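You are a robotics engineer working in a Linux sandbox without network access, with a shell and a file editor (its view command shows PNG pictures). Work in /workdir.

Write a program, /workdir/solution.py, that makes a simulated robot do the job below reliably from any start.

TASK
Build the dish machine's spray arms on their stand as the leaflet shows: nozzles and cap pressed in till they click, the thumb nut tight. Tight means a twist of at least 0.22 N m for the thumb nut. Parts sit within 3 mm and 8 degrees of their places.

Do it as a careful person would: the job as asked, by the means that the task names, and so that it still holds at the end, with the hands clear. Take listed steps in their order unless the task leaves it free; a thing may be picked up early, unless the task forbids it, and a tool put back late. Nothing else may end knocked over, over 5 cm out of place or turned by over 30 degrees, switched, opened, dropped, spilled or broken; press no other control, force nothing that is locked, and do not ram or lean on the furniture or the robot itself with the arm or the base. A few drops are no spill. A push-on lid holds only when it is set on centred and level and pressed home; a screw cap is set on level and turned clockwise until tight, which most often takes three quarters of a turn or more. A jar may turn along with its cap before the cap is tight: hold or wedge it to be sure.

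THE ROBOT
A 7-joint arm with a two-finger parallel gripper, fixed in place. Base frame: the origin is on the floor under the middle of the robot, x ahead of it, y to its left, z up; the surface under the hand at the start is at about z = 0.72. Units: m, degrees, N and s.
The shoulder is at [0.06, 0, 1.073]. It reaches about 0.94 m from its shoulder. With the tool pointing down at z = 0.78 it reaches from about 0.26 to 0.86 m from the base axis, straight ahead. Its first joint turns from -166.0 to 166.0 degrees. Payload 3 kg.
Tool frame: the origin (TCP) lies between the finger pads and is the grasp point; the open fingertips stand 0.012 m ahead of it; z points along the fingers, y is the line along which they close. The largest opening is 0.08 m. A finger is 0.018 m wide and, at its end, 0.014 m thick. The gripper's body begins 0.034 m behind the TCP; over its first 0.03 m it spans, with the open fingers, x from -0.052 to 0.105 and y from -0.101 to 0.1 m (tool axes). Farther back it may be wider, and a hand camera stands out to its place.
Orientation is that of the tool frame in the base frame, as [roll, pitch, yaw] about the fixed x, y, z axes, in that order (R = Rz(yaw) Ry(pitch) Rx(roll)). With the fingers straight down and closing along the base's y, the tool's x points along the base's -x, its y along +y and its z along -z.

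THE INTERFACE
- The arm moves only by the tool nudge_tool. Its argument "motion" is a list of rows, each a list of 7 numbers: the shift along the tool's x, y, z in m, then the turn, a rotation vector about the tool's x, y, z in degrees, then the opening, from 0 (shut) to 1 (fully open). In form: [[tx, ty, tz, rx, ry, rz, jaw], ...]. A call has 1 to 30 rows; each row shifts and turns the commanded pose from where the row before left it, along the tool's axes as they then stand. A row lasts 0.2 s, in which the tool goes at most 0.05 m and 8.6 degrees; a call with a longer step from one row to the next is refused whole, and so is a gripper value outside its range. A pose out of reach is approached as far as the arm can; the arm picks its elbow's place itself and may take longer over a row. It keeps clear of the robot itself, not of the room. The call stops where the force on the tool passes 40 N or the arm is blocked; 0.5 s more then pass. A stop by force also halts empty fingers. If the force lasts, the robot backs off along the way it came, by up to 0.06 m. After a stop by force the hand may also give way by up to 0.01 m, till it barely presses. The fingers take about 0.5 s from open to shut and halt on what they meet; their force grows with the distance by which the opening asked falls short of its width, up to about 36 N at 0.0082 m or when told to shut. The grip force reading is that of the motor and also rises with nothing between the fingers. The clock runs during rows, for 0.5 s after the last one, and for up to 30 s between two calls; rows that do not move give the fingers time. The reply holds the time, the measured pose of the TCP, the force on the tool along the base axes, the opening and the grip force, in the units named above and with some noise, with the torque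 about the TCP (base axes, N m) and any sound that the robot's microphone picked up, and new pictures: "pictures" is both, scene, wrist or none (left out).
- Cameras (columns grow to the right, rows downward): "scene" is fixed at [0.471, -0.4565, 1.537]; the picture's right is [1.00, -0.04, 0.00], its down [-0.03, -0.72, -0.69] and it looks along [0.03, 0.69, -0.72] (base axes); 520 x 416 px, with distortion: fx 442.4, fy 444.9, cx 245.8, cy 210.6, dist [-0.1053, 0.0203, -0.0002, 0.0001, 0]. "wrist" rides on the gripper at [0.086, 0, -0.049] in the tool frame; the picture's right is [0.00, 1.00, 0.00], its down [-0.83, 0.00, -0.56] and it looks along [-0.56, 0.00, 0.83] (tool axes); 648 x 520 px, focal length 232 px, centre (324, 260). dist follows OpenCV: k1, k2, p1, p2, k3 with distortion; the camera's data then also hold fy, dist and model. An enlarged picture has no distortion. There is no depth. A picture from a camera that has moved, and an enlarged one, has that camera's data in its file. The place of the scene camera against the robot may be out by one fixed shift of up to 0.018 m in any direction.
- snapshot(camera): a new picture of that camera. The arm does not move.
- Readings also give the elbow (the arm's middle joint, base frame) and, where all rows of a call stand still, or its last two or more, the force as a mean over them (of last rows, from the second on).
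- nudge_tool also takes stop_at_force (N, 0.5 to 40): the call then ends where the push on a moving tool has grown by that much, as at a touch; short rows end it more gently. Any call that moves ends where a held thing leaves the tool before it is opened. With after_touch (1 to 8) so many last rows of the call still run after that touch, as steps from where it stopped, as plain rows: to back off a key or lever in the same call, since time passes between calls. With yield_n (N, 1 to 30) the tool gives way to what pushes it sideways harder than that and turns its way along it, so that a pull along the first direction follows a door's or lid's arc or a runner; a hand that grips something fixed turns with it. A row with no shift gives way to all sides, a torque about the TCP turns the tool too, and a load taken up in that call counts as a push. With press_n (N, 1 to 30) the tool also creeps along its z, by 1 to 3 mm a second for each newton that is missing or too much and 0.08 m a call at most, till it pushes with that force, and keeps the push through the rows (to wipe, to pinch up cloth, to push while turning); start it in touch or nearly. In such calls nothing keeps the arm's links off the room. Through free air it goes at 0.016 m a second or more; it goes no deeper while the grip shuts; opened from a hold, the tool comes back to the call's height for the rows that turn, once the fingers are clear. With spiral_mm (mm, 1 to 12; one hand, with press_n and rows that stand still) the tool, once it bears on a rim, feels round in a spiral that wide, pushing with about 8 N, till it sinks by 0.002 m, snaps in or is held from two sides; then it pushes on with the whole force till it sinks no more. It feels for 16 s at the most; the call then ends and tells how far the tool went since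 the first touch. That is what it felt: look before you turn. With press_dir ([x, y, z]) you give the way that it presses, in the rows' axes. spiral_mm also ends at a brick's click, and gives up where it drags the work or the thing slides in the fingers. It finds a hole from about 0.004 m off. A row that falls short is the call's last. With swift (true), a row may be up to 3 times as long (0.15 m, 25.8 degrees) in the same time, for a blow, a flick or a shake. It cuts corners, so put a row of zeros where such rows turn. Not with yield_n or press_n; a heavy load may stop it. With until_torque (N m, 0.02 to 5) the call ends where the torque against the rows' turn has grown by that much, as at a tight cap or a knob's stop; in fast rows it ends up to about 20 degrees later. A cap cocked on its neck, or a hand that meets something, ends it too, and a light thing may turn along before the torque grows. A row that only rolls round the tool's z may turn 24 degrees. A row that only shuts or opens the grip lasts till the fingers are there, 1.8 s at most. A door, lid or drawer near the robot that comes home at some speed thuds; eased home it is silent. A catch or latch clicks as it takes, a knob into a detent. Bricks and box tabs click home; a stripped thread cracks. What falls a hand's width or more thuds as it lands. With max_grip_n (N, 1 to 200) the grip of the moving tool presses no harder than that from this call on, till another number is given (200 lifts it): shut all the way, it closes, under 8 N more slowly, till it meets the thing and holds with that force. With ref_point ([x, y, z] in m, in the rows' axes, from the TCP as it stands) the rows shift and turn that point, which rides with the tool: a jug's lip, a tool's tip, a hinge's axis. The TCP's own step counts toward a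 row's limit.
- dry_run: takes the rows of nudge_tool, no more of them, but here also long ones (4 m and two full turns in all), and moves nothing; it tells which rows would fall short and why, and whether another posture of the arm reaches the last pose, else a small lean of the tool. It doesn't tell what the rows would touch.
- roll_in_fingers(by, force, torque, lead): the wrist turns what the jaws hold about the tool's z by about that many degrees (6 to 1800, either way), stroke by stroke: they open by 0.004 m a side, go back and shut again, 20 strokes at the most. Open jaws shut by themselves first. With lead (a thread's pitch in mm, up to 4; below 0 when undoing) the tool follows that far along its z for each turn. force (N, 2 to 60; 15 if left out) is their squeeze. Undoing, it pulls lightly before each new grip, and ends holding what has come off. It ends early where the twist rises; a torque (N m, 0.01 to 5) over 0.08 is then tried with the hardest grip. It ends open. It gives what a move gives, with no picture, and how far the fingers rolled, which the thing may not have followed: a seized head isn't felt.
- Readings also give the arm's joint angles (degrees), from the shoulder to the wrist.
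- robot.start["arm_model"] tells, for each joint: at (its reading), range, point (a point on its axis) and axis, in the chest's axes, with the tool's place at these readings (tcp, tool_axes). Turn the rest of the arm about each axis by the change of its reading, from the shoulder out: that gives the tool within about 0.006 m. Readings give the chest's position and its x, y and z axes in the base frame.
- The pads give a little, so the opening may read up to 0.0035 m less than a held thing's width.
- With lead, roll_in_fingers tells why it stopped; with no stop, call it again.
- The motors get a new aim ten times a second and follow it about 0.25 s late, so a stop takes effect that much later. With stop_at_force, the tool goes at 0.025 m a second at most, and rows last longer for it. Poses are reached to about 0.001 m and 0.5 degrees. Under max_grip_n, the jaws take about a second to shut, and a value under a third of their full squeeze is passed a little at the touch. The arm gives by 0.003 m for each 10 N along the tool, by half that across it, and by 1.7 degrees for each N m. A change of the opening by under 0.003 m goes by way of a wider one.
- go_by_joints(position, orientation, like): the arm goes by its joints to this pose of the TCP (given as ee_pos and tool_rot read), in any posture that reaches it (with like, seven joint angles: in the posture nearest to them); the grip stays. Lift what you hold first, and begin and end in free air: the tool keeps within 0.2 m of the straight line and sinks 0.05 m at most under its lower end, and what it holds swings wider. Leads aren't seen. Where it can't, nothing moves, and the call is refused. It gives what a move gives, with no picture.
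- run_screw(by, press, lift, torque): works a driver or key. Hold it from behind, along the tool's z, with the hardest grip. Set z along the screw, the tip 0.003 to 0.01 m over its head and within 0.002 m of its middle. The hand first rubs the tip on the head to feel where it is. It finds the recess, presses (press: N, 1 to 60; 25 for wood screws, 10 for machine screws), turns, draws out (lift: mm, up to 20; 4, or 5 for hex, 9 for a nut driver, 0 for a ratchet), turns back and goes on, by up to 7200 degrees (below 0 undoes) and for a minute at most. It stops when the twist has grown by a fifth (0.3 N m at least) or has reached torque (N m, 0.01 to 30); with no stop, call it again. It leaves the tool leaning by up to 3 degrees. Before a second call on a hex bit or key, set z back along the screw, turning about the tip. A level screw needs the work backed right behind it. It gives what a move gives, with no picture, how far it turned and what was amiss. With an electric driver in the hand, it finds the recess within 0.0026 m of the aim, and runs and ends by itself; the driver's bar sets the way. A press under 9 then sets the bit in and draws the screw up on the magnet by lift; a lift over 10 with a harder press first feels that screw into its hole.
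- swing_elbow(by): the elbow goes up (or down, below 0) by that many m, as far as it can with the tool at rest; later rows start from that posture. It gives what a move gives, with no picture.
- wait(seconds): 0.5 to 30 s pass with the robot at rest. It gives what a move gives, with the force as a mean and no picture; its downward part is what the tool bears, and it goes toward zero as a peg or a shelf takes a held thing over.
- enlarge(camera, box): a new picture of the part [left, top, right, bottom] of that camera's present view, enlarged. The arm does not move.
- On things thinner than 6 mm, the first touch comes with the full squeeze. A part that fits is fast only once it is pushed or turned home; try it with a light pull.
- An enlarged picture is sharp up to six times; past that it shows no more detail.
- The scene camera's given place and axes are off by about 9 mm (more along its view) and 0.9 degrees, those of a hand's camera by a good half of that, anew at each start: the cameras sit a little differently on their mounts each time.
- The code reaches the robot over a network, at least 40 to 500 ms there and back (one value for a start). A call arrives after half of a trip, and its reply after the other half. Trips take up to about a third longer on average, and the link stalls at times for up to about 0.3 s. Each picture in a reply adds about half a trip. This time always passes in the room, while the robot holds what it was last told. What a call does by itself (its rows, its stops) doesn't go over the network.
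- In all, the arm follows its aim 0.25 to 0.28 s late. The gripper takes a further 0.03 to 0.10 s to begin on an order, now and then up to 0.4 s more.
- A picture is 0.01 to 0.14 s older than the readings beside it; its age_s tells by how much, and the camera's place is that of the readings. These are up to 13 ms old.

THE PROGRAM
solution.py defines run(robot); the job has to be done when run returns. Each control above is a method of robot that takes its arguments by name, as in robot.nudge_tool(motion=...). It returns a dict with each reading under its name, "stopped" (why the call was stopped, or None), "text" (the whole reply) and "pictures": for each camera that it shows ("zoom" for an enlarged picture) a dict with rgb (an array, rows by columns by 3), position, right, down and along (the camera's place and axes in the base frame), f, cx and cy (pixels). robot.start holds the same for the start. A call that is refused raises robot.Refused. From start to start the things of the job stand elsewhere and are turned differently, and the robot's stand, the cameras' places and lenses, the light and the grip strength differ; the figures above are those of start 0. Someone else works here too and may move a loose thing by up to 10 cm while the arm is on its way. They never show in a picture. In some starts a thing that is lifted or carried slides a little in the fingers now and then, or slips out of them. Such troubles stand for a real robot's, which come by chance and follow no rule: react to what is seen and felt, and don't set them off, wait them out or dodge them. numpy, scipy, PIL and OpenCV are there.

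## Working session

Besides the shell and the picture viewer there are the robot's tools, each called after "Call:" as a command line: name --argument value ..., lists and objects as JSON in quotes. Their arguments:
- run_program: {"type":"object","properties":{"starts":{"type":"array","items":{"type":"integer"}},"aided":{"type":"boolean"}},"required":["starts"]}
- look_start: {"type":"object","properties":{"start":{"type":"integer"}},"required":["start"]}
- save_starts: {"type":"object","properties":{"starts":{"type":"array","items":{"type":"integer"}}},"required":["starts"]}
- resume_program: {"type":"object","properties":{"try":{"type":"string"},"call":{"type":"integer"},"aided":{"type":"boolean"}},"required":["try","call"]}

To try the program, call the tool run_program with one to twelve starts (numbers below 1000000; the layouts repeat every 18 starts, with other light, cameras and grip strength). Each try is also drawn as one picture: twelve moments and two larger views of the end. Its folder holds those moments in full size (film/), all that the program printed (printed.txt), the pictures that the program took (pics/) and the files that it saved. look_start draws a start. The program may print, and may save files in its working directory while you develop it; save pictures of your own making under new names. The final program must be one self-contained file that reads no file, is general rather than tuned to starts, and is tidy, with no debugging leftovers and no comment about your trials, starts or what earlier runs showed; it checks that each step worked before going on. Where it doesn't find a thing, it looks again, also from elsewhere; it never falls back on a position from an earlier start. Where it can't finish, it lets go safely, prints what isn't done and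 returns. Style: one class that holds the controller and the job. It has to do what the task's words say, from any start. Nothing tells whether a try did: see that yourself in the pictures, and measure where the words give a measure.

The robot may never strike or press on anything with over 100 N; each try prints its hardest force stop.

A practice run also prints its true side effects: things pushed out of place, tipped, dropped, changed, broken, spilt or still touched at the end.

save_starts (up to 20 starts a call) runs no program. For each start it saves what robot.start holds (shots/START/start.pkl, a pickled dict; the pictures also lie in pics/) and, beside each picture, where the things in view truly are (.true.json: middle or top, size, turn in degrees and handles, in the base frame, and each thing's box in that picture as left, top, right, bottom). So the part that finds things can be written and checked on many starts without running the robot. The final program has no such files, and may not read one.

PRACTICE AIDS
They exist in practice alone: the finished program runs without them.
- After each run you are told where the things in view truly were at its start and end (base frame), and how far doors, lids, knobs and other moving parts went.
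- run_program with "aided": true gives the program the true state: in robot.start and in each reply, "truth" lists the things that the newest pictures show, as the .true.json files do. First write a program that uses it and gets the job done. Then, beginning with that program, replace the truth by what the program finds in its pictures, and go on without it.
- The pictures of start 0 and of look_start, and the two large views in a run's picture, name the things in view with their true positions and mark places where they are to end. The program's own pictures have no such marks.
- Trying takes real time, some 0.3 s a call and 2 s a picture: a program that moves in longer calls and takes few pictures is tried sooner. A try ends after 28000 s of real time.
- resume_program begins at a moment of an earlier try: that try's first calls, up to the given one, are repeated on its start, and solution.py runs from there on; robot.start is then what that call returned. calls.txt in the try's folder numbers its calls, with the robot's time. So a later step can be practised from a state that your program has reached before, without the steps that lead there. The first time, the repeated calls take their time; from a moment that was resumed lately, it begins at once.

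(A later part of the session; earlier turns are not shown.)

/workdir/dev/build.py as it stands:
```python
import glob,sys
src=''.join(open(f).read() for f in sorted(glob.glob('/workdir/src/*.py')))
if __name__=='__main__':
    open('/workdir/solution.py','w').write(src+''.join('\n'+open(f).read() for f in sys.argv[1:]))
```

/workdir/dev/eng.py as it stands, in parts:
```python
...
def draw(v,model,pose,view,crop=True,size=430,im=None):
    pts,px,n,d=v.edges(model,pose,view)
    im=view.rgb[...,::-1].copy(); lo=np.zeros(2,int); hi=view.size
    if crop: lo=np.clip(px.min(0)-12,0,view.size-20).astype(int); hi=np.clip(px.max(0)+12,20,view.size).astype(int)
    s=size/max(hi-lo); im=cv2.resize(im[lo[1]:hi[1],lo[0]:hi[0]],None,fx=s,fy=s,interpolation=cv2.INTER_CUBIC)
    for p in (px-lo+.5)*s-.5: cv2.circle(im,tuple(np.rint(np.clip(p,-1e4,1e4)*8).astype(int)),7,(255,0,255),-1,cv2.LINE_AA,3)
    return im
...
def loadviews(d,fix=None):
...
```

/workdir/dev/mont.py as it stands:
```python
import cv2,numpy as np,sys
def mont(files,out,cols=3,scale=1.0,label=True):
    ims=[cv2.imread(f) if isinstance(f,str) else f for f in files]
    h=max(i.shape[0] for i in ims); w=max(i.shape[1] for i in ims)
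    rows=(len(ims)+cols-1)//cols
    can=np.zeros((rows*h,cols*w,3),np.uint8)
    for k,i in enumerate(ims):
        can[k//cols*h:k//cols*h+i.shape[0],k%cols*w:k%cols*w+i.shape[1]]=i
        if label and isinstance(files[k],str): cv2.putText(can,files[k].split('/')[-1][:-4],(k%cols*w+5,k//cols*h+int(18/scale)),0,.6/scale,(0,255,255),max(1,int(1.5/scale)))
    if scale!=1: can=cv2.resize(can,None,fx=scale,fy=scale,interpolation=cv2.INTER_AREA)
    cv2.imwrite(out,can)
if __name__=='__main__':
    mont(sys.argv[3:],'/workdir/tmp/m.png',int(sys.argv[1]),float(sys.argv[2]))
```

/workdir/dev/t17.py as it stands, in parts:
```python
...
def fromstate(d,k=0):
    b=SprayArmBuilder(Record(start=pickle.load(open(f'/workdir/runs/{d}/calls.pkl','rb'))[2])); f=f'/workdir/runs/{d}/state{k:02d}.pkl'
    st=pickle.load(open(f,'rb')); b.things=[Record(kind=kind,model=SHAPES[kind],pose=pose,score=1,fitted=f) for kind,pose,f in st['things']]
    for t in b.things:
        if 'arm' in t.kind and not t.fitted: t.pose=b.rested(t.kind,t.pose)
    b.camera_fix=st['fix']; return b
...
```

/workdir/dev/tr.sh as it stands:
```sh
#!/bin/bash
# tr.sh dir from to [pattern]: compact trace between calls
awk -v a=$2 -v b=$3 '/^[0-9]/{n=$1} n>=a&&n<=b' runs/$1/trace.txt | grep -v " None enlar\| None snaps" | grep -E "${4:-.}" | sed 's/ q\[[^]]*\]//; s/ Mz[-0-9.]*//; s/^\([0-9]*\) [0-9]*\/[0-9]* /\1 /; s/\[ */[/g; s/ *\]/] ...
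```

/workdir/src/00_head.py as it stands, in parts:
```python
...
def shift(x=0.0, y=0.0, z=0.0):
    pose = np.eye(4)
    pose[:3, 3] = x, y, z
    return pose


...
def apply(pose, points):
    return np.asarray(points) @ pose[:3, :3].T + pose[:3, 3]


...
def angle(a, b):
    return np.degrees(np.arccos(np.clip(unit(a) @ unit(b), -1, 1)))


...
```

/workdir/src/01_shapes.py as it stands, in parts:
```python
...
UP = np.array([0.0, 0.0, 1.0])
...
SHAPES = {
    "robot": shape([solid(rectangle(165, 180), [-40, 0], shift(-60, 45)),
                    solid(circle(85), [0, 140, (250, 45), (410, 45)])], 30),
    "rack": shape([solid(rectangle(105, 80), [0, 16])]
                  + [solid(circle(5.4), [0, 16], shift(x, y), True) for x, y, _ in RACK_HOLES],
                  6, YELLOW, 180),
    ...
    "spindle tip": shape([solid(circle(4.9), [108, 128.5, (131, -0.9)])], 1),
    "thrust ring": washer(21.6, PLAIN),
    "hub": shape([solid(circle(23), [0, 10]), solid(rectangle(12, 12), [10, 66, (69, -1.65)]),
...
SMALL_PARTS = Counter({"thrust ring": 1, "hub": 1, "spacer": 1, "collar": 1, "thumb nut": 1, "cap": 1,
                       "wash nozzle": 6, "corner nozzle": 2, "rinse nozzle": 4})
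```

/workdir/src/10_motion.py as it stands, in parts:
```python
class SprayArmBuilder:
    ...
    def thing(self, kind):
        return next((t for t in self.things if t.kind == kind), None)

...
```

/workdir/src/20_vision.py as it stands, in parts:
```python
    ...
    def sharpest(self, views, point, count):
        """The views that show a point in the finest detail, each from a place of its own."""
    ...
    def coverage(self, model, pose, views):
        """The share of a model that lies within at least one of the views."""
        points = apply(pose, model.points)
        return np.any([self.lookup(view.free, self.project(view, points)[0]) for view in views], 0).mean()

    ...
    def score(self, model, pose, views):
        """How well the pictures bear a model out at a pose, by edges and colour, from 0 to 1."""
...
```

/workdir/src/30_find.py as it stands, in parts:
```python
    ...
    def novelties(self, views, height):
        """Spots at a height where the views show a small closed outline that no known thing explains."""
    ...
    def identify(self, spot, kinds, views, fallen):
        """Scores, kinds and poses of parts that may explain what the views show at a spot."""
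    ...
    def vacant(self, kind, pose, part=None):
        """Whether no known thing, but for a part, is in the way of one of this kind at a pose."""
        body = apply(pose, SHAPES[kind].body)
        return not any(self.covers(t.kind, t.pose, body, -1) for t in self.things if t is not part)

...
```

View /workdir/tmp/m.png

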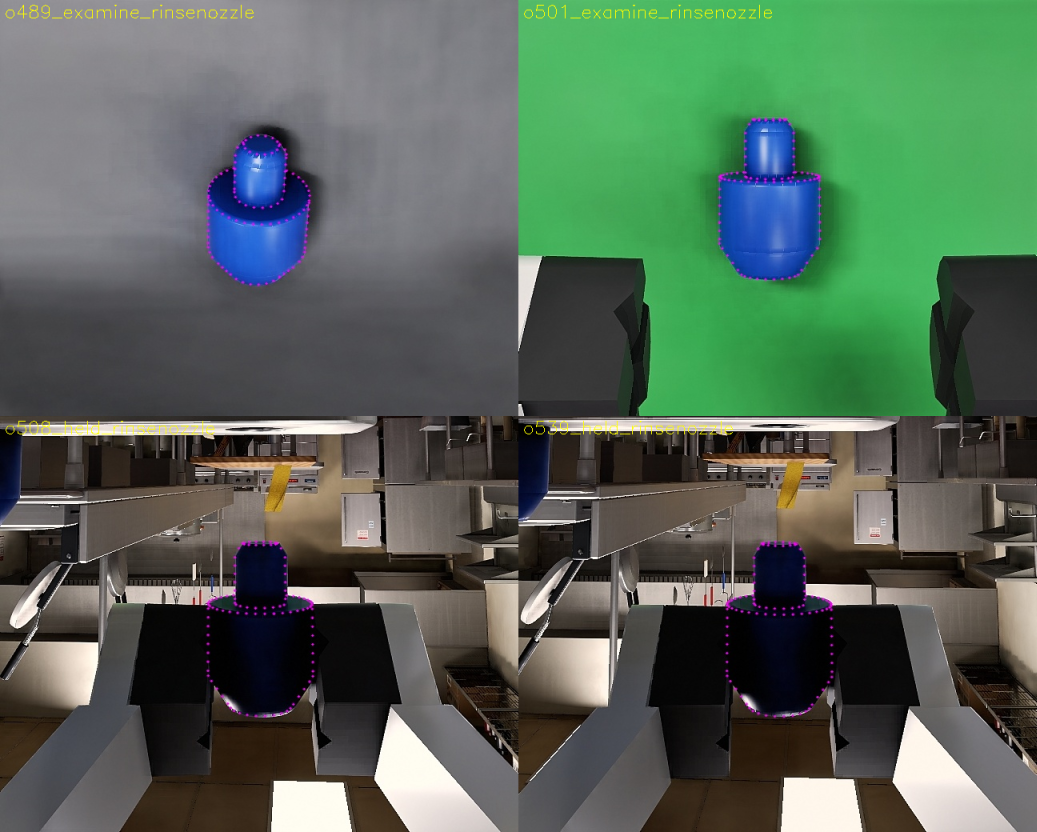

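```bash
cd /workdir && bash dev/tr.sh 022_start68 183 350 '#|STOPPED|HEARD|press' | grep -v "refit search\|measure_base\|# aim" | cut -c1-190 | head -100
```

```text
 # refit seated wash nozzle 0.83 at [601.5 331.5 778.] d [-0.3 -0.8 0.3] [0.3 -0. 0.] tilt 0
 # STEP 8 wash nozzle call 185
 # plan wash nozzle 1.6s cost 22.3 grip 21.5 risk 0.0 open 14 tilt 25 lift -1 [763.2 347.6 735.8]
 # refit examine wash nozzle 0.72 at [768.1 349.5 729.5] d [0. 0.1 0.] [-0. 0. -0.5] tilt 90
 # plan wash nozzle 1.5s cost 21.7 grip 21.5 risk 0.0 open 14 tilt 25 lift -1 [763.4 347.8 735.8]
 # SET DOWN True
 # plan wash nozzle 0.4s cost 26.0 grip 22.5 risk 0.9 open 14 tilt 40 lift 4.5 [731. 215.2 752.7]
 # refit examine wash nozzle 0.71 at [739.1 214.8 745.5] d [0. -0. 0.] [0. 0. -0.2] tilt 90
 # plan wash nozzle 0.5s cost 25.5 grip 22.5 risk 0.9 open 14 tilt 40 lift 4.5 [731. 214.8 752.7]
 # held wash nozzle 0.76 d [0.2 0.2 0.6] [0. -0.4 -0.]
213 386.9 press<insert p[419.7 522.6 790.8] r[-179.8 49.7 -167.6] F[-1.7 -2. 8.3] w17.8
 # insert wash nozzle OK False [0.3 0.6 4.2] [-1.7 -2. 8.3]
 # PRESS HOME
216 391.8 travel<press_home p[419.8 522.7 1023.] r[-179.6 49.1 -167.1] F[-0.1 -0.5 -0.4] w26.7
217 395.0 go_by travel<press_home p[425.7 523.4 847.6] r[179.9 0. 132.7] F[0.2 0.8 0.1] w26.7
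218 396.5 travel<press_home p[425.4 523. 821.1] r[179.9 0. 132.7] F[0. 0. 0.4] w26.7
219 398.0 press_home<put p[426.7 523.3 812.1] r[179.9 0. 132.7] F[0.6 0.3 -0.1] w0.0
220 400.4 press<press_home p[426.8 523.4 801.9] r[179.8 -0.1 132.8] F[-3.4 -2.5 14.7] w0.0 HEARD:snap
221 401.7 press_home<put p[425.8 520.9 824.9] r[-179.9 0. 132.7] F[0.5 -0.1 -0.2] w39.9
 # refit seated wash nozzle 0.81 at [426.6 523.8 778.1] d [0.3 0.2 0.5] [-0.3 0.2 0.] tilt 0
 # STEP 9 corner nozzle call 222
 # plan corner nozzle 2.5s cost 28.7 grip 21.5 risk 0.8 open 9 tilt 50 lift 3.7 [582. 40.4 735.6]
 # refit examine corner nozzle 0.88 at [587.8 47.3 729.4] d [-0. -0. -0.] [0. -0. 0.] tilt 90
 # plan corner nozzle 0.5s cost 26.5 grip 21.5 risk 0.8 open 9 tilt 50 lift 3.7 [582.3 39.9 735.6]
232 424.8 go_by travel<line_up p[646.4 261.4 846.3] r[-179.9 17.8 -99.7] F[0.4 -0.1 0.2] w0.0 LIKE[15 50 5 79 27 79 -140] STOPPED:the held thing left the tool; the commanded pose is now the 
 # TRAVEL FAILED [633.4 299.9 813.7]
 # LOSE corner nozzle [646. 258.8 823.6]
 # plan corner nozzle 3.7s cost 32.0 grip 30.5 risk 0.0 open 14 tilt 25 lift -1 [609.3 72.5 736.3]
 # refit examine corner nozzle 0.82 at [610.6 75.6 732.] d [0.1 0.4 0.] [-0. 0. -1.] tilt 180
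 # plan corner nozzle 4.2s cost 31.3 grip 30.5 risk 0.0 open 14 tilt 25 lift -1 [610.1 72.7 736.3]
 # SET DOWN True
 # plan corner nozzle 0.5s cost 24.6 grip 21.5 risk 0.8 open 14 tilt 50 lift 3.7 [739.1 205.9 751.6]
 # refit examine corner nozzle 0.86 at [740.4 218.6 745.4] d [0. -0. -0.] [0. 0. 0.] tilt 90
 # plan corner nozzle 0.3s cost 23.2 grip 21.5 risk 0.8 open 14 tilt 50 lift 3.7 [740.7 209.3 751.6]
 # held corner nozzle 0.78 d [0.6 0.2 -0.9] [-0. -0.5 0.]
260 484.5 press<insert p[632.2 300.9 791.5] r[179.4 39.8 -32.9] F[-3.2 -1.5 8.6] w17.4
 # insert corner nozzle OK False [0.6 -0.1 4.6] [-3.2 -1.5 8.6]
 # PRESS HOME
263 488.8 travel<press_home p[632.6 302.8 870.3] r[179.8 39.3 -32.7] F[0.2 -0.3 0.5] w26.9
264 490.8 go_by travel<press_home p[627.6 303.3 822.7] r[179.8 0.1 -2.7] F[0.6 1.1 0.] w26.9
265 492.1 travel<press_home p[627.7 303.6 822.9] r[179.8 0.1 -2.7] F[-0.8 -0.2 0.4] w26.9
266 493.6 press_home<put p[627.8 303.6 812.5] r[179.8 0.1 -2.7] F[0.7 -0.2 -0.5] w0.2
267 496.0 press<press_home p[628.4 303.4 802.] r[179.9 0. -2.7] F[-3. -1.7 12.5] w0.2 HEARD:snap
268 497.3 press_home<put p[630.3 302.7 824.9] r[179.8 0.2 -2.7] F[-0.4 -0.3 -0.8] w40.1
 # refit seated corner nozzle 0.89 at [627.4 303. 777.7] d [-0. -0.3 0.] [0.4 -0.2 -0.3] tilt 0
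 # STEP 10 corner nozzle call 269
 # add corner nozzle 0.74 [780.6 379.9 732.] tilt 180
 # plan corner nozzle 1.3s cost 31.5 grip 30.5 risk 0.0 open 14 tilt 25 lift -1 [777.7 379.4 736.3]
 # refit examine corner nozzle 0.84 at [781.4 380.2 732.] d [0.1 0. 0.] [-0. 0. -0.8] tilt 180
 # plan corner nozzle 1.2s cost 30.7 grip 30.5 risk 0.0 open 14 tilt 25 lift -1 [778.5 379.6 736.3]
 # SET DOWN True
 # plan corner nozzle 0.5s cost 25.1 grip 22.0 risk 0.8 open 14 tilt 45 lift 4.1 [698. 185.9 752.2]
 # refit examine corner nozzle 0.85 at [703.1 176.4 745.4] d [0. -0. -0.] [0. 0. -0.] tilt 90
 # plan corner nozzle 0.5s cost 23.7 grip 21.5 risk 0.8 open 14 tilt 50 lift 3.7 [698.2 184.2 751.6]
 # held corner nozzle 0.80 d [0.5 0.1 0.2] [0.2 -1. -0.2]
 # held corner nozzle 0.80 d [-0. -0. 0.] [0.2 -0.2 -0.1]
310 566.8 press<insert p[403.2 554.2 796.3] r[179.5 38.8 -2.6] F[-0.6 0.1 8.] w17.9
311 570.6 press<insert p[404.8 551.3 790.2] r[179.3 38.5 -2.8] F[-0.1 0.8 0.] w17.9 STOPPED:stopped in row 5: it sank and bears again, or is held from two sides;
 # insert corner nozzle OK False [2.4 -2.2 3.4] [-0.1 0.8 0.]
 # PRESS HOME
314 574.9 travel<press_home p[405.1 553.8 868.1] r[179.3 38.5 -2.8] F[0.5 -0.4 0.1] w26.5
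315 576.8 go_by travel<press_home p[397.8 553.4 822.3] r[179.8 -0.1 27.9] F[-0.8 0.1 -0.4] w26.5
316 578.1 travel<press_home p[397.8 553.5 822.3] r[179.8 -0.1 27.7] F[-0.3 -0.6 -0.5] w26.5
317 579.8 press_home<put p[397. 553.1 812.9] r[179.8 -0.1 27.7] F[0.3 -0.1 0.1] w0.0
318 582.2 press<press_home p[398.1 553.4 801.8] r[179.9 -0.4 27.7] F[-0.5 -4. 14.9] w0.0 HEARD:snap
319 583.5 press_home<put p[397.1 553.8 824.5] r[179.8 0.2 27.7] F[0.4 0.1 -0.2] w40.0
 # refit seated corner nozzle 0.65 at [398.1 552.2 775.6] d [0.6 -1.2 -2.] [1.6 1. -0.5] tilt 2
 # refit seated corner nozzle 0.29 at [397.4 553.4 777.6] d [0. 0. 0.] [0. -0. -0.] tilt 0
 # refit seated corner nozzle 0.77 at [397.9 552.8 773.2] d [0.5 -0.7 -4.4] [1.2 0.6 0.1] tilt 1
 # NOT SEATED corner nozzle
 # STEP 11 spacer call 326
 # plan spacer 0.3s cost 5.3 grip 0.0 risk 4.4 open 14 tilt 0 lift 22.0 [384.8 703.3 751.]
 # refit examine spacer 0.76 at [385.2 704.1 740.] d [-0. 0.1 0.] [0. 0. 0.3] tilt 0
 # plan spacer 0.4s cost 4.6 grip 0.0 risk 4.4 open 14 tilt 0 lift 22.0 [385.2 704.1 751.]
333 604.9 fetch p[386. 703. 776.6] r[179.9 0. -42.9] F[1.4 -0.2 -0.5] w0.0 STOPPED:stopped in row 3: the held thing left the tool; the commanded pose is
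 # LOSE spacer [386.2 702.7 754.1]
 # add spacer 0.78 [385. 702.7 740.] tilt 0
 # plan spacer 0.4s cost 4.9 grip 0.0 risk 4.4 open 14 tilt 0 lift 22.0 [385. 702.7 751.]
 # refit examine spacer 0.75 at [385.2 702.7 740.] d [-0.1 0.1 0.] [0. 0. 0.] tilt 0
 # plan spacer 0.6s cost 4.6 grip 0.0 risk 4.4 open 14 tilt 0 lift 22.0 [385.2 702.7 751.]
```

```bash
cd /workdir && cat dev/t17.py dev/eng.py dev/ed.py | head -120
```

```text
# offline planning from saved first states
exec(open('/workdir/dev/eng.py').read())
def fromstate(d,k=0):
    b=SprayArmBuilder(Record(start=pickle.load(open(f'/workdir/runs/{d}/calls.pkl','rb'))[2])); f=f'/workdir/runs/{d}/state{k:02d}.pkl'
    st=pickle.load(open(f,'rb')); b.things=[Record(kind=kind,model=SHAPES[kind],pose=pose,score=1,fitted=f) for kind,pose,f in st['things']]
    for t in b.things:
        if 'arm' in t.kind and not t.fitted: t.pose=b.rested(t.kind,t.pose)
    b.camera_fix=st['fix']; return b
def play(b,d,show=lambda st,p:'arm' in st.kind or p.cost-p.onward.risk>12 or p.onward.risk-getattr(p.onward,'lift',0)/5>5):
    out=[]; t0=time.time()
    for k,st in enumerate(LEAFLET):
        if 'arm' in st.kind:
            todo=LEAFLET[k:]
            for kind,last in {s.kind:k for k,s in enumerate(todo) if k}.items():
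                for part in b.loose(kind):
                    if norm((part.pose-b.thing('stand').pose)[:2,3])<260:
                        h1,h0=b.hardship(part,todo[:last]),b.hardship(part)
                        if h1>h0+6: out.append('[%s %.0f>%.0f]'%(kind,h0,h1))
                        if h1>h0+20:
                            p=b.plan(todo[last],[part],True); out.append('ASIDE' if p else 'NOASIDE')
                            if p: part.pose=p.onward.rest
        for _ in range(2):
            p=b.plan(st,b.loose(st.kind))
            if not p: out.append(st.kind+' NONE'); part=(b.loose(st.kind) or [b.add(st.kind,np.eye(4))])[0]; break
            part=p.part
            if show(st,p): out.append('%s c%.0f r%.0f x%.0f t%.0f/%.0f l%.0f'%(st.kind[:3]+st.kind[-1],p.cost,p.onward.risk,apply(p.grip.pose,[0,0,8])[0],angle(-p.pose[:3,2],UP),angle(-p.onward.pose[:3,2],UP),getattr(p.onward,'lift',-1)))
            if hasattr(p.onward,'rest'): part.pose=p.onward.rest
            else: b.joints=p.onward.joints; break
        part.pose=b.seat(st)@shift(0,0,-9*(st.kind=='thumb nut')); part.fitted=True
    print(d,'%ds'%(time.time()-t0),' | '.join(out),flush=True)
if __name__=='__main__':
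    for d in sys.argv[1:]: play(fromstate(d),d)
import sys,pickle,time,json,glob,os; sys.path.insert(0,'/workdir/dev')
from build import src
open('/workdir/tmp/sol_%d.py'%(os.getpid()%8),'w').write(src)
exec(compile(src,'/workdir/tmp/sol_%d.py'%(os.getpid()%8),'exec'))
from mont import mont
np.set_printoptions(precision=2,suppress=True,linewidth=200)
def draw(v,model,pose,view,crop=True,size=430,im=None):
    pts,px,n,d=v.edges(model,pose,view)
    im=view.rgb[...,::-1].copy(); lo=np.zeros(2,int); hi=view.size
    if crop: lo=np.clip(px.min(0)-12,0,view.size-20).astype(int); hi=np.clip(px.max(0)+12,20,view.size).astype(int)
    s=size/max(hi-lo); im=cv2.resize(im[lo[1]:hi[1],lo[0]:hi[0]],None,fx=s,fy=s,interpolation=cv2.INTER_CUBIC)
    for p in (px-lo+.5)*s-.5: cv2.circle(im,tuple(np.rint(np.clip(p,-1e4,1e4)*8).astype(int)),7,(255,0,255),-1,cv2.LINE_AA,3)
    return im
def shot(i): return pickle.load(open(f'/workdir/shots/{i}/start.pkl','rb'))
NAMES={'spindle stand':'stand','square hub':'hub','long wash arm':'wash arm','square spacer':'spacer','short rinse arm':'rinse arm','bronze collar':'collar','spindle cap':'cap'}
def truth(i):
    out={}
    for f in glob.glob(f'/workdir/shots/{i%18}/pics/*.true.json'):
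        d=json.load(open(f))
        for t in (d if isinstance(d,list) else d['things']): out[tuple(t['centre'])]=Record(kind=NAMES.get(t['name'],t['name']),c=np.array(t['centre'])*1000,yaw=t['yaw'],tilt=t['tilt'])
    return list(out.values())
def calls(d):
    f=open(f'/workdir/runs/{d}/calls.pkl','rb'); out=[]
    while 1:
        try: out.append(pickle.load(f))
        except Exception: return out
def loadviews(d,fix=None):
    C=calls(d); cur=[None]
    rb=Record(start=C[0][2],snapshot=lambda **k:{'pictures':{'wrist':cur[0]}}); b=SprayArmBuilder(rb); V=[]
    if fix is not None: b.camera_fix=fix
    for i,(n,k,r) in enumerate(C[1:],1):
        if isinstance(r,str): continue
        if 'ee_pos' in r: b.note(r)
        for c,p in r['pictures'].items():
            if k.get('camera')=='wrist': cur[0]=p; V.append(b.picture()); V[-1].call=i; V[-1].tool=b.tool; V[-1].truth=r.get('truth'); V[-1].width=b.width
    return b,V,C
def sub(f, a, b):
    import glob
    f = glob.glob('/workdir/src/%s*' % f)[0] if f[0].isdigit() else '/workdir/' + f
    s = open(f).read(); assert s.count(a) == 1, (f, s.count(a), a[:60]); open(f, 'w').write(s.replace(a, b))
def meth(f, name, new):
    """replace a whole method"""
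    import glob, re
    f = glob.glob('/workdir/src/%s*' % f)[0]; s = open(f).read()
    m = re.search(r'^    def %s\(.*?(?=^    (?:def |@|# ----)|^\S|\Z)' % name, s, re.S | re.M); assert m, name
    tail = m[0][len(m[0].rstrip('\n')):]
    open(f, 'w').write(s[:m.start()] + (new.strip('\n') + tail if new else '') + s[m.end():])
```

```bash
cd /workdir && nproc && cat > dev/t18.py <<'EOF'
# phantoms: in search views with every true part known, what else would be found?
exec(open('/workdir/dev/t17.py').read().split("def play")[0])
d=sys.argv[1]; s=fromstate(d,0); b,V,C=loadviews(d,s.camera_fix); b.things=s.things; del C
if d=='022_start48': b.thing('thrust ring').pose=shift(615,237,724)
V=[v for v in V if v.call>int(sys.argv[2])]
groups=[]; i=0
while i+6<=len(V):
    if V[i].f<240 and V[i+3].f<240 and V[i+5].call-V[i].call<10: groups.append(V[i:i+6]); i+=6
    else: i+=1
ims=[]
for g in groups:
    t0=time.time(); views=[g[0],g[3],g[1],g[2],g[4],g[5]]; out=[]
    for spot in b.novelties(views,16)[:14]:
        fits=b.identify(spot,list(SMALL_PARTS),views,True)
        best={}
        for f in sorted(fits,key=lambda f:f[0]): best[f[1]]=f
        for sc,k,p in best.values():
            if sc>0.39 and b.vacant(k,p):
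                out.append('%s %.2f t%.0f (%.0f,%.0f)'%(k,sc,angle(p[:3,2],UP),*p[:2,3]))
                vs=b.sharpest(views,p[:3,3],3)
                out[-1]+=' '+'/'.join('%.2f'%b.score(SHAPES[k],p,[v]) for v in vs)
                if sc>.45 and len(ims)<24:
                    for v in (vs+vs)[:2]:
                        im=draw(b,SHAPES[k],p,v,size=200); cv2.putText(im,k+' %.2f'%sc,(3,14),0,.45,(0,255,255)); ims.append(im)
    print(g[0].call,'%.0fs'%(time.time()-t0),' | '.join(out),flush=True)
if ims: mont(ims,'/workdir/tmp/m.png',6)
EOF
time python3 dev/t18.py 022_start48 55
```

```text
2
57 11s hub 0.42 t108 (926,-159) 0.42 | thrust ring 0.48 t80 (941,-86) 0.48 | spacer 0.62 t75 (940,-88) 0.62 | spacer 0.47 t80 (652,10) 0.32/0.62 | spacer 0.51 t90 (707,499) 0.62 | thrust ring 0.45 t85 (878,-106) 0.45 | spacer 0.53 t81 (881,-109) 0.53 | thumb nut 0.58 t90 (923,209) 0.58 | thrust ring 0.56 t90 (927,193) 0.56 | spacer 0.66 t90 (934,195) 0.66
67 13s thrust ring 0.45 t89 (450,-31) 0.69/0.07 | spacer 0.54 t91 (474,-30) 0.70/0.28 | spacer 0.65 t89 (445,-264) 0.65/0.33 | thrust ring 0.45 t89 (450,-31) 0.69/0.07 | spacer 0.54 t91 (474,-30) 0.70/0.28 | thumb nut 0.39 t90 (743,-748) 0.49 | thrust ring 0.49 t89 (450,-30) 0.27/0.70 | spacer 0.54 t91 (474,-30) 0.70/0.28
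77 10s thrust ring 0.54 t89 (211,-946) 0.65 | thumb nut 0.69 t92 (179,-992) 0.60 | hub 0.43 t90 (202,-956) 0.57 | thrust ring 0.73 t91 (172,-989) 0.45
87 9s spacer 0.41 t1 (40,-735) 0.41 | spacer 0.41 t1 (39,-735) 0.41 | thrust ring 0.41 t90 (22,-779) 0.41
97 10s thrust ring 0.47 t90 (153,-701) 0.59/0.35 | spacer 0.44 t86 (152,-702) 0.12/0.64 | spacer 0.46 t85 (291,-738) 0.66/0.26 | thumb nut 0.40 t96 (291,-754) 0.54/0.26 | thrust ring 0.43 t85 (289,-738) 0.61/0.25 | thumb nut 0.42 t95 (284,-754) 0.55/0.28 | thrust ring 0.39 t85 (326,-737) 0.61/0.43 | spacer 0.46 t95 (291,-762) 0.63/0.28 | thrust ring 0.49 t90 (-238,-763) 0.54/0.01 | spacer 0.58 t90 (-285,-763) 0.58 | spacer 0.49 t89 (-346,-753) 0.61 | thumb nut 0.54 t91 (-349,-771) 0.54 | thrust ring 0.53 t89 (-344,-787) 0.67 | thrust ring 0.60 t86 (-152,-662) 0.60
107 10s spacer 0.39 t90 (572,-764) 0.21/0.57
117 9s spacer 0.44 t94 (529,-762) 0.26/0.60 | thrust ring 0.56 t91 (194,-967) 0.56 | thumb nut 0.45 t93 (159,-1011) 0.17 | hub 0.44 t90 (156,-1024) 0.56 | thrust ring 0.73 t90 (128,-1055) 0.44 | thumb nut 0.42 t96 (188,-976) 0.42 | thrust ring 0.53 t90 (196,-980) 0.53 | spacer 0.39 t94 (458,-762) 0.68/0.12
127 8s thrust ring 0.41 t84 (142,-866) 0.41 | spacer 0.49 t89 (144,-867) 0.49 | spacer 0.44 t87 (119,-867) 0.44 | thumb nut 0.40 t94 (168,-889) 0.40 | thrust ring 0.46 t94 (161,-883) 0.46 | thrust ring 0.54 t89 (353,-941) 0.54 | spacer 0.47 t88 (320,-948) 0.01 | spacer 0.44 t87 (119,-867) 0.44 | thrust ring 0.45 t88 (130,-881) 0.45 | spacer 0.58 t89 (120,-938) 0.55 | thrust ring 0.43 t89 (120,-912) 0.43 | thumb nut 0.42 t90 (389,-971) 0.42 | spacer 0.47 t91 (350,-969) 0.47 | thrust ring 0.55 t89 (350,-939) 0.55
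136 9s spacer 0.39 t3 (693,-756) 0.39/0.20
146 9s spacer 0.48 t92 (629,-740) 0.72 | wash nozzle 0.48 t89 (625,-763) 0.48/0.00 | spacer 0.55 t91 (605,-740) 0.64/0.25 | thrust ring 0.39 t92 (599,-740) 0.46/0.24 | thumb nut 0.41 t89 (598,-756) 0.50/0.17 | spacer 0.49 t88 (369,-740) 0.24/0.59 | spacer 0.47 t90 (585,-764) 0.64/0.20 | thrust ring 0.42 t89 (576,-750) 0.63/0.16 | rinse nozzle 0.40 t90 (-131,-1005) 0.40 | rinse nozzle 0.44 t91 (-167,-995) 0.44 | wash nozzle 0.39 t89 (443,-764) 0.25/0.47 | spacer 0.62 t91 (463,-716) 0.62/0.01 | spacer 0.44 t88 (368,-764) 0.17/0.64
156 9s thrust ring 0.41 t81 (549,-736) 0.69/0.17 | spacer 0.46 t89 (592,-755) 0.33/0.58 | spacer 0.45 t89 (594,-755) 0.30/0.60 | thumb nut 0.60 t88 (128,-1022) 0.60 | thrust ring 0.73 t88 (153,-1004) 0.47 | spacer 0.61 t93 (158,-1033) 0.61 | spacer 0.40 t80 (737,-737) 0.14/0.66
166 9s 
176 12s 
186 11s thrust ring 0.40 t88 (225,-526) 0.18/0.56
196 11s spacer 0.42 t96 (202,-359) 0.30
209 12s wash nozzle 0.41 t91 (604,-755) 0.41 | spacer 0.48 t90 (586,-762) 0.48 | spacer 0.39 t90 (690,-392) 0.59 | thumb nut 0.40 t89 (687,-397) 0.49
real	2m45.819s
user	2m41.831s
sys	0m1.519s
```

View /workdir/tmp/m.png

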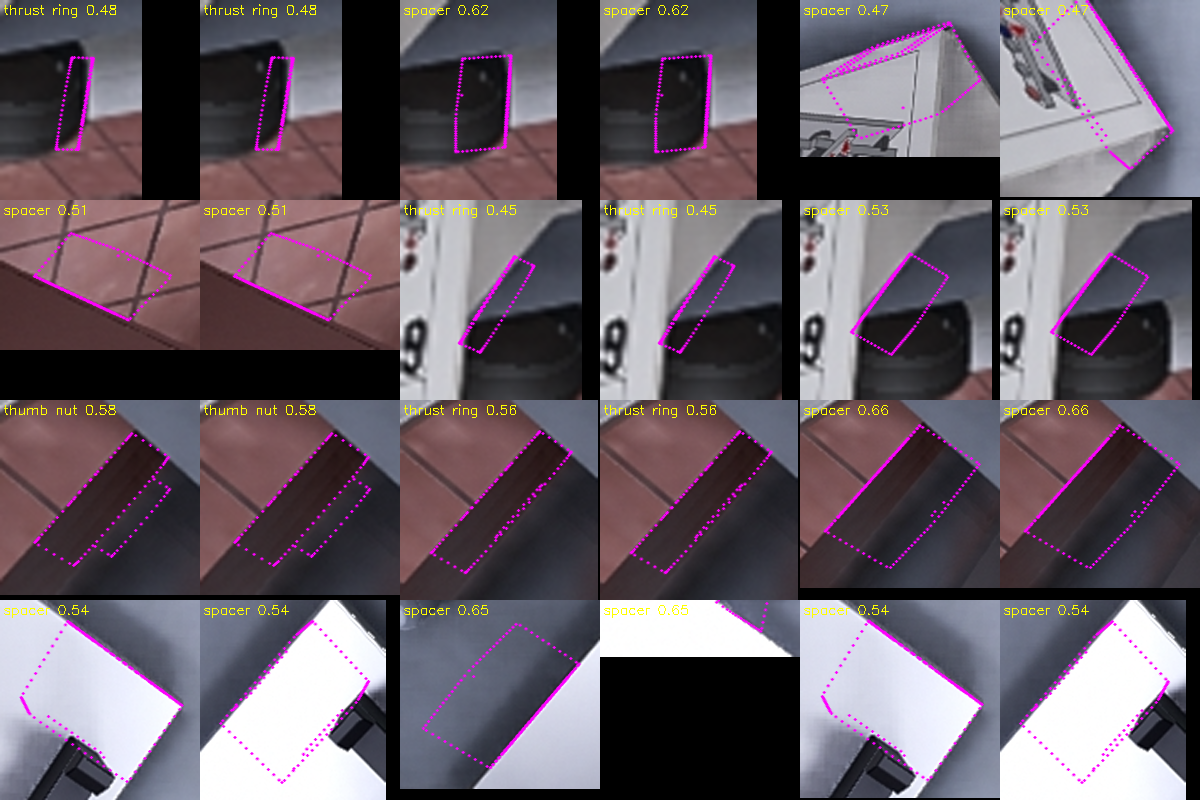

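```bash
cd /workdir && cat > dev/t19.py <<'EOF'
# true parts in search views: per-view scores
exec(open('/workdir/dev/t18.py').read().split("ims=[]")[0])
for g in groups:
    views=[g[0],g[3],g[1],g[2],g[4],g[5]]; out=[]
    for t in list(b.things):
        if t.kind not in SMALL_PARTS or b.coverage(t.model,t.pose,views[2:])<1: continue
        keep=b.things; b.things=[x for x in keep if x is not t]
        m=apply(t.pose,t.model.middle); spots=b.novelties(views,16) if t.kind=='thrust ring' else [m]
        k=np.argmin([norm((s_-m)[:2]) for s_ in spots])
        fits=b.identify(spots[k],[t.kind],views,True)
        if fits:
            sc,kind,p=max(fits,key=lambda f:f[0]); vs=b.sharpest(views,p[:3,3],3)
            out.append('%s#%d %.2f t%.0f e%.0f '%(t.kind[:3]+t.kind[-1],k,sc,angle(p[:3,2],UP),norm(apply(p,t.model.middle)-m))+'/'.join('%.2f'%b.score(t.model,p,[v]) for v in vs))
        else: out.append(t.kind+' none')
        b.things=keep
    if out: print(g[0].call,' | '.join(out),flush=True)
EOF
time python3 dev/t19.py 022_start48 55
```

```text
57 spar#0 0.73 t13 e0 0.76/0.71 | thrg#0 0.67 t10 e1 0.72/0.62 | hubb#0 0.55 t0 e1 0.49/0.60
67 spar#0 0.78 t14 e0 0.75/0.81 | capp#0 0.79 t1 e1 0.78/0.79 | rine#0 0.75 t2 e1 0.79/0.71 | hubb#0 0.68 t1 e0 0.69/0.65 | wase#0 0.65 t3 e1 0.65
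107 rine#0 0.80 t2 e1 0.75/0.86
156 rine#0 0.81 t1 e1 0.74/0.88
176 core#0 0.76 t1 e0 0.69/0.73 | rine#0 0.74 t2 e0 0.79/0.69 | rine#0 0.75 t1 e0 0.73/0.76 | rine#0 0.75 t4 e0 0.79/0.71 | wase#0 0.66 t0 e0 0.69/0.63 | wase#0 0.68 t1 e0 0.68 | wase#0 0.61 t1 e0 0.62/0.61
186 core#0 0.78 t1 e0 0.77/0.80 | rine#0 0.68 t3 e0 0.76/0.57 | rine#0 0.72 t1 e0 0.72/0.00 | wase#0 0.66 t1 e0 0.67/0.65 | wase#0 0.71 t180 e0 0.74/0.67 | wase#0 0.71 t1 e1 0.71 | wase#0 0.65 t1 e0 0.60/0.69
196 core#0 0.79 t1 e0 0.75/0.82 | core#0 0.75 t1 e0 0.73/0.68 | rine#0 0.74 t2 e0 0.78/0.69 | rine#0 0.72 t1 e0 0.71/0.73 | rine#0 0.71 t0 e0 0.73/0.56 | wase#0 0.69 t1 e0 0.73/0.66 | wase#0 0.71 t1 e0 0.71 | wase#0 0.63 t0 e0 0.62/0.64
209 core#0 0.77 t1 e0 0.73/0.80 | rine#0 0.70 t3 e1 0.76/0.64 | rine#0 0.69 t1 e1 0.70/0.69 | rine#0 0.66 t1 e0 0.72/0.61 | wase#0 0.68 t1 e0 0.70/0.67 | wase#0 0.69 t180 e0 0.71/0.67 | wase#0 0.70 t2 e1 0.70 | wase#0 0.64 t1 e0 0.61/0.66
real	0m26.986s
user	0m16.628s
sys	0m1.087s
```

```bash
cd /workdir && echo ADD; grep -h "# add" runs/01[6-9]*/trace.txt runs/02[12]*/trace.txt | grep -v "rack\|mat\|leaflet\|stand\| arm\|robot" | sed -E 's/.*# add (.*) (0\.[0-9]+) (.*)/\2 \1 \3/' | sort | awk 'NR<=32{print} END{print NR}' | tr -s ' '; echo EXAMINE; grep -h "# refit examine" runs/01[6-9]*/trace.txt runs/02[12]*/trace.txt | sed -E 's/.*examine (.*) (0\.[0-9]+) at.*(tilt.*)/\2 \1 \3/' | sort | awk 'NR<=25{printf "%s; ",$0} END{print NR}'; echo HELD;  grep -h "# held" runs/019*/trace.txt runs/02[12]*/trace.txt | grep -v "rinse nozzle 0.0" | sed -E 's/.*held (.*) (0\.[0-9]+) d.*/\2 \1/' | sort | awk 'NR<=15{printf "%s; ",$0} END{print NR}'; echo BASE;  grep -h "# refit measure_base" runs/019*/trace.txt runs/02[12]*/trace.txt | sed -E 's/.*base (.*) (0\.[0-9]+) at.*/\2 \1/'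 | sort | awk 'NR<=25{printf "%s; ",$0} END{print NR}'
```

```text
ADD
 # add collar 1.00 [ 397.4 -284.6 819.4] tilt 0
 # add collar 1.00 [ 397.4 -285.3 819.4] tilt 0
 # add collar 1.00 [ 495.6 -172.4 819.7] tilt 0
 # add collar 1.00 [ 495.6 -172.4 819.7] tilt 0
 # add collar 1.00 [ 495.7 -172.4 819.7] tilt 0
 # add collar 1.00 [362.3 348.3 819.7] tilt 0
 # add collar 1.00 [363.2 348.2 819.7] tilt 0
 # add collar 1.00 [403.4 446.4 819.8] tilt 0
 # add collar 1.00 [403.4 446.4 819.8] tilt 0
 # add collar 1.00 [403.6 446.1 819.8] tilt 0
 # add collar 1.00 [408. 273.6 819.6] tilt 0
 # add collar 1.00 [408. 273.6 819.6] tilt 0
 # add collar 1.00 [408. 273.6 819.6] tilt 0
 # add collar 1.00 [408.5 274.4 819.6] tilt 0
 # add collar 1.00 [408.5 274.4 819.6] tilt 0
 # add collar 1.00 [408.5 274.4 819.6] tilt 0
 # add collar 1.00 [471. 339. 819.9] tilt 0
 # add collar 1.00 [471. 339. 819.9] tilt 0
 # add collar 1.00 [471.3 338.5 819.9] tilt 0
 # add collar 1.00 [471.3 338.5 819.9] tilt 0
 # add collar 1.00 [514.8 427.9 819.7] tilt 0
 # add collar 1.00 [514.8 427.9 819.7] tilt 0
 # add collar 1.00 [515. 427.7 819.7] tilt 0
 # add collar 1.00 [515. 427.7 819.7] tilt 0
 # add collar 1.00 [532.1 333.9 819.8] tilt 0
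 # add collar 1.00 [532.1 333.9 819.8] tilt 0
 # add collar 1.00 [532.5 334. 819.8] tilt 0
 # add collar 1.00 [532.5 334. 819.8] tilt 0
 # add corner nozzle 1.00 [ 306.4 -427.8 777.5] tilt 0
 # add corner nozzle 1.00 [ 306.4 -427.8 777.5] tilt 0
 # add corner nozzle 1.00 [ 488.3 -142.9 777.2] tilt 0
 # add corner nozzle 1.00 [ 491.6 -341.4 777.7] tilt 0
1043
EXAMINE
0.00 rinse nozzle tilt 0; 0.00 spacer tilt 0; 0.00 thrust ring tilt 0; 0.10 hub tilt 180; 0.12 thumb nut tilt 81; 0.14 wash nozzle tilt 0; 0.15 thrust ring tilt 90; 0.15 wash nozzle tilt 0; 0.16 thumb nut tilt 101; 0.19 hub tilt 97; 0.25 thumb nut tilt 81; 0.29 thrust ring tilt 90; 0.35 thumb nut tilt 99; 0.39 wash arm tilt 4; 0.39 wash arm tilt 4; 0.39 wash arm tilt 4; 0.43 hub tilt 101; 0.51 rinse arm tilt 4; 0.54 rinse arm tilt 6; 0.58 rinse arm tilt 0; 0.59 hub tilt 0; 0.62 hub tilt 0; 0.62 wash arm tilt 3; 0.62 wash nozzle tilt 90; 0.63 wash arm tilt 0; 587
HELD
0.15 rinse nozzle; 0.29 rinse nozzle; 0.38 rinse nozzle; 0.43 rinse arm; 0.43 rinse nozzle; 0.56 rinse arm; 0.57 rinse arm; 0.58 rinse arm; 0.59 hub; 0.60 hub; 0.60 rinse arm; 0.61 hub; 0.62 rinse arm; 0.62 wash arm; 0.62 wash arm; 505
BASE
0.00 stand; 0.00 stand; 0.00 stand; 0.00 stand; 0.00 stand; 0.00 stand; 0.00 stand; 0.00 stand; 0.00 stand; 0.00 stand; 0.00 stand; 0.00 stand; 0.00 stand; 0.00 stand; 0.00 stand; 0.00 stand; 0.00 stand; 0.00 stand; 0.00 stand; 0.00 stand; 0.00 stand; 0.00 stand; 0.00 stand; 0.00 stand; 0.00 stand; 553
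```

```bash
cd /workdir; echo ADD; grep -h "# add" runs/01[6-9]*/trace.txt runs/02[12]*/trace.txt | grep -v "rack\|mat\|leaflet\|stand\| arm\|robot\| 1.00 " | sed -E 's/.*# add (.*) (0\.[0-9]+) (.*)/\2 \1 \3/' | sort | awk 'NR<=30{print} END{print NR}' | tr -s ' '; grep -c "measure_base stand 0.00" runs/019*/trace.txt runs/02[12]*/trace.txt | grep -v ":0"; grep -H "examine thumb nut 0.35\|examine hub 0.43\|examine wash arm 0.39" runs/0*/trace.txt | cut -c1-120
```

```text
ADD
0.39 thrust ring [ 279.3 -843.2 741.6] tilt 90
0.39 thrust ring [ 335.8 -528.2 756.9] tilt 85
0.40 thrust ring [ 337.6 -528.7 755.3] tilt 90
0.40 thrust ring [ 579.6 -735.1 741.6] tilt 90
0.40 thumb nut [998.6 166. 737.4] tilt 85
0.41 hub [ 284.4 -231.3 752.6] tilt 90
0.41 thrust ring [ 22.3 -784. 741.6] tilt 90
0.41 thrust ring [ 380.7 -528.2 756.9] tilt 85
0.41 wash nozzle [674.6 339. 732. ] tilt 0
0.42 thrust ring [ 351.6 -529.3 756.7] tilt 90
0.43 collar [200.9 775.4 733. ] tilt 0
0.43 thrust ring [ 553.3 -856.2 741.6] tilt 90
0.43 wash nozzle [673.9 339.1 732. ] tilt 0
0.44 rinse nozzle [624.3 499.7 728. ] tilt 90
0.44 wash nozzle [ 109.1 -312.1 732. ] tilt 0
0.44 wash nozzle [746.5 -58.4 732. ] tilt 0
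0.45 corner nozzle [ 387. -480.5 732. ] tilt 0
0.45 thumb nut [879.3 558.6 737.2] tilt 90
0.46 rinse nozzle [601.1 178.3 728. ] tilt 90
0.46 thumb nut [879.3 558.6 737.2] tilt 90
0.46 thumb nut [879.4 558.8 737.2] tilt 90
0.46 wash nozzle [ 546.7 -396.9 732. ] tilt 0
0.47 collar [-15. 527.3 725. ] tilt 0
0.47 hub [353.9 -43.8 754.5] tilt 0
0.47 rinse nozzle [ 439.2 -520.7 732. ] tilt 0
0.48 wash nozzle [593.6 298.8 732. ] tilt 0
0.49 collar [245.6 124.7 725. ] tilt 0
0.49 thumb nut [879.3 558.6 737.2] tilt 90
0.50 collar [-14.7 527.1 725. ] tilt 0
0.50 collar [245.8 124.7 725. ] tilt 0
638
runs/021_start49/trace.txt:27
runs/017_start29/trace.txt:   # refit examine wash arm 0.39 at [453.5 267.7 731.3] d [-1.1  2.4  0. ] [ 0.8  0.2 -0.2] t
runs/017_start29/trace.txt:   # refit examine wash arm 0.39 at [455.2 268.1 731.3] d [1.7 0.5 0. ] [ 0.3 -0.2 -0.3] tilt
runs/017_start29/trace.txt:   # refit examine wash arm 0.39 at [456.3 269.2 731.3] d [1.1 1.  0. ] [ 0.1 -0.3 -0.2] tilt
runs/019_start52/trace.txt:   # refit examine thumb nut 0.35 at [647.1 252.  738.2] d [ 0.  -0.1 -0. ] [-0. -0.  0.] til
runs/022_start44/trace.txt:   # refit examine hub 0.43 at [ 282.1 -247.3  741.3] d [-0.6  0.6 -0. ] [0.1 0.  0. ] tilt 1
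```

```bash
cd /workdir && bash dev/tr.sh 022_start44 30 92 'hub|STEP|fetch' | cut -c1-170; ls runs/022_start44 | grep hub
```

```text
 # add hub 0.41 [284.4 -231.3 752.6] tilt 90
 # STEP 0 thrust ring call 43
47 116.6 fetch p[250.2 298. 761.6] r[179.9 -0.1 -33.6] F[-0.4 -0.2 -0.5] w57.8
48 118.6 lower<fetch p[250.2 298.4 734.] r[179.8 -0.1 -33.5] F[0.2 0.1 0.9] w57.8
49 120.2 fetch p[250.1 298.4 734.] r[179.8 -0.1 -33.5] F[-0.3 0.2 -0.2] w42.4
50 121.3 fetch p[250.3 298.3 757.8] r[179.8 -0.1 -33.6] F[1. 0.4 0.5] w42.4
 # STEP 1 hub call 61
 # plan hub 0.3s cost 26.4 grip 19.5 risk 0.0 open 14 tilt 45 lift 0 [262. -231.3 757.5]
 # refit examine hub 0.43 at [282.1 -247.3 741.3] d [-0.6 0.6 -0.] [0.1 0. 0.] tilt 101
 # plan hub 0.6s cost 34.2 grip 31.0 risk 0.0 open 14 tilt 34 lift -1 [270.2 -247.2 748.9]
 # refit examine hub 0.19 at [309. -254.6 753.9] d [0. 0. 0.] [0. 0. -0.] tilt 97
 # LOSE hub [306.4 -220.5 758.4]
o065_examine_hub.jpg
o069_examine_hub.jpg
o112_examine_hub.jpg
o119_held_hub.jpg
o127_seated_hub.jpg
```

```bash
cd /workdir && bash dev/tr.sh 022_start44 92 113 'hub' | cut -c1-170; bash dev/tr.sh 022_start44 1 43 'go_by|add' | cut -c1-110
```

```text
 # add hub 0.65 [275.7 397.6 758.5] tilt 12
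 # plan hub 0.2s cost 3.1 grip 0.0 risk 1.8 open 14 tilt 12 lift 9.0 [269.3 397.8 789.3]
 # refit examine hub 0.65 at [275.3 399.4 758.3] d [-0.1 -0.1 0.] [0.1 -0.1 0.1] tilt 11
 # plan hub 0.3s cost 2.4 grip 0.0 risk 1.8 open 14 tilt 11 lift 9.0 [269.1 399.4 789.2]
2 3.2 go_by travel<look p[379.9 438.7 1084.8] r[-180. 0. -180.] F[-0.2 -0.5 -0.4] w80.0
7 7.9 go_by travel<look p[371.8 159. 1084.5] r[-180. 0. -180.] F[1. 0.3 0.3] w80.0
13 12.1 go_by travel<look p[363. -120.6 1084.2] r[179.9 0. -180.] F[-0.3 -0.1 0.3] w80.0
19 15.9 go_by travel<look p[354.4 -400.9 1084.7] r[179.8 0. 180.] F[1. 0.6 0.2] w80.0
 # add rack 1.00 [419. -293.5 728.] tilt 0
25 21.5 go_by travel<look p[419.4 -242.7 1047.1] r[-179.8 0.2 90.1] F[0. 0.2 -0.8] w80.0
 # add leaflet 1.00 [757.9 98.4 854.] tilt 0
 # add stand 1.00 [458.3 5.2 787.2] tilt 0
28 31.4 go_by travel<look p[373.7 -308.3 864.3] r[-179.8 -15.2 15.1] F[0.1 1.3 -0.2] w80.0
31 34.9 go_by travel<look p[426.9 -306. 873.3] r[-180. 0. 105.] F[-1.2 0.2 0.4] w80.0
 # add mat 1.00 [444.5 342.5 724.] tilt 0
 # add wash arm 1.00 [301. 26.2 730.4] tilt 1
 # add rinse arm 1.00 [445.1 424.6 736.] tilt 4
 # add rinse nozzle 0.79 [253.1 -252.7 732.] tilt 0
 # add rinse nozzle 0.77 [262. -306.8 732.] tilt 0
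 # add spacer 0.76 [528. 348.4 740.] tilt 0
 # add cap 0.76 [623.6 197.8 728.5] tilt 0
 # add rinse nozzle 0.70 [610.5 -250.4 732.] tilt 0
 # add corner nozzle 0.69 [299.5 -226.8 732.] tilt 0
 # add rinse nozzle 0.68 [602.4 -343.5 732.] tilt 0
 # add corner nozzle 0.65 [621.1 -151.6 732.] tilt 0
 # add wash nozzle 0.63 [547.7 -418.6 732.] tilt 0
 # add wash nozzle 0.61 [469.2 -460.3 732.] tilt 0
 # add thumb nut 0.60 [412.7 266.2 736.] tilt 0
 # add wash nozzle 0.60 [255.9 -198.5 732.] tilt 0
 # add wash nozzle 0.60 [558.8 -303.7 732.] tilt 0
 # add wash nozzle 0.57 [359.4 -174.7 732.] tilt 0
 # add thrust ring 0.56 [250.4 299.1 725.] tilt 0
 # add wash nozzle 0.56 [567.5 -248.7 732.] tilt 0
 # add collar 0.52 [593.3 339.7 731.4] tilt 21
34 68.5 go_by travel<look p[405. 34.8 990.4] r[180. 0.2 150.1] F[-0.1 0. 0.5] w80.0
39 73.1 go_by travel<look p[410.5 -2.2 990.4] r[-179.9 0. -134.8] F[-0.3 -0.3 0.] w80.0
 # add hub 0.41 [284.4 -231.3 752.6] tilt 90
```

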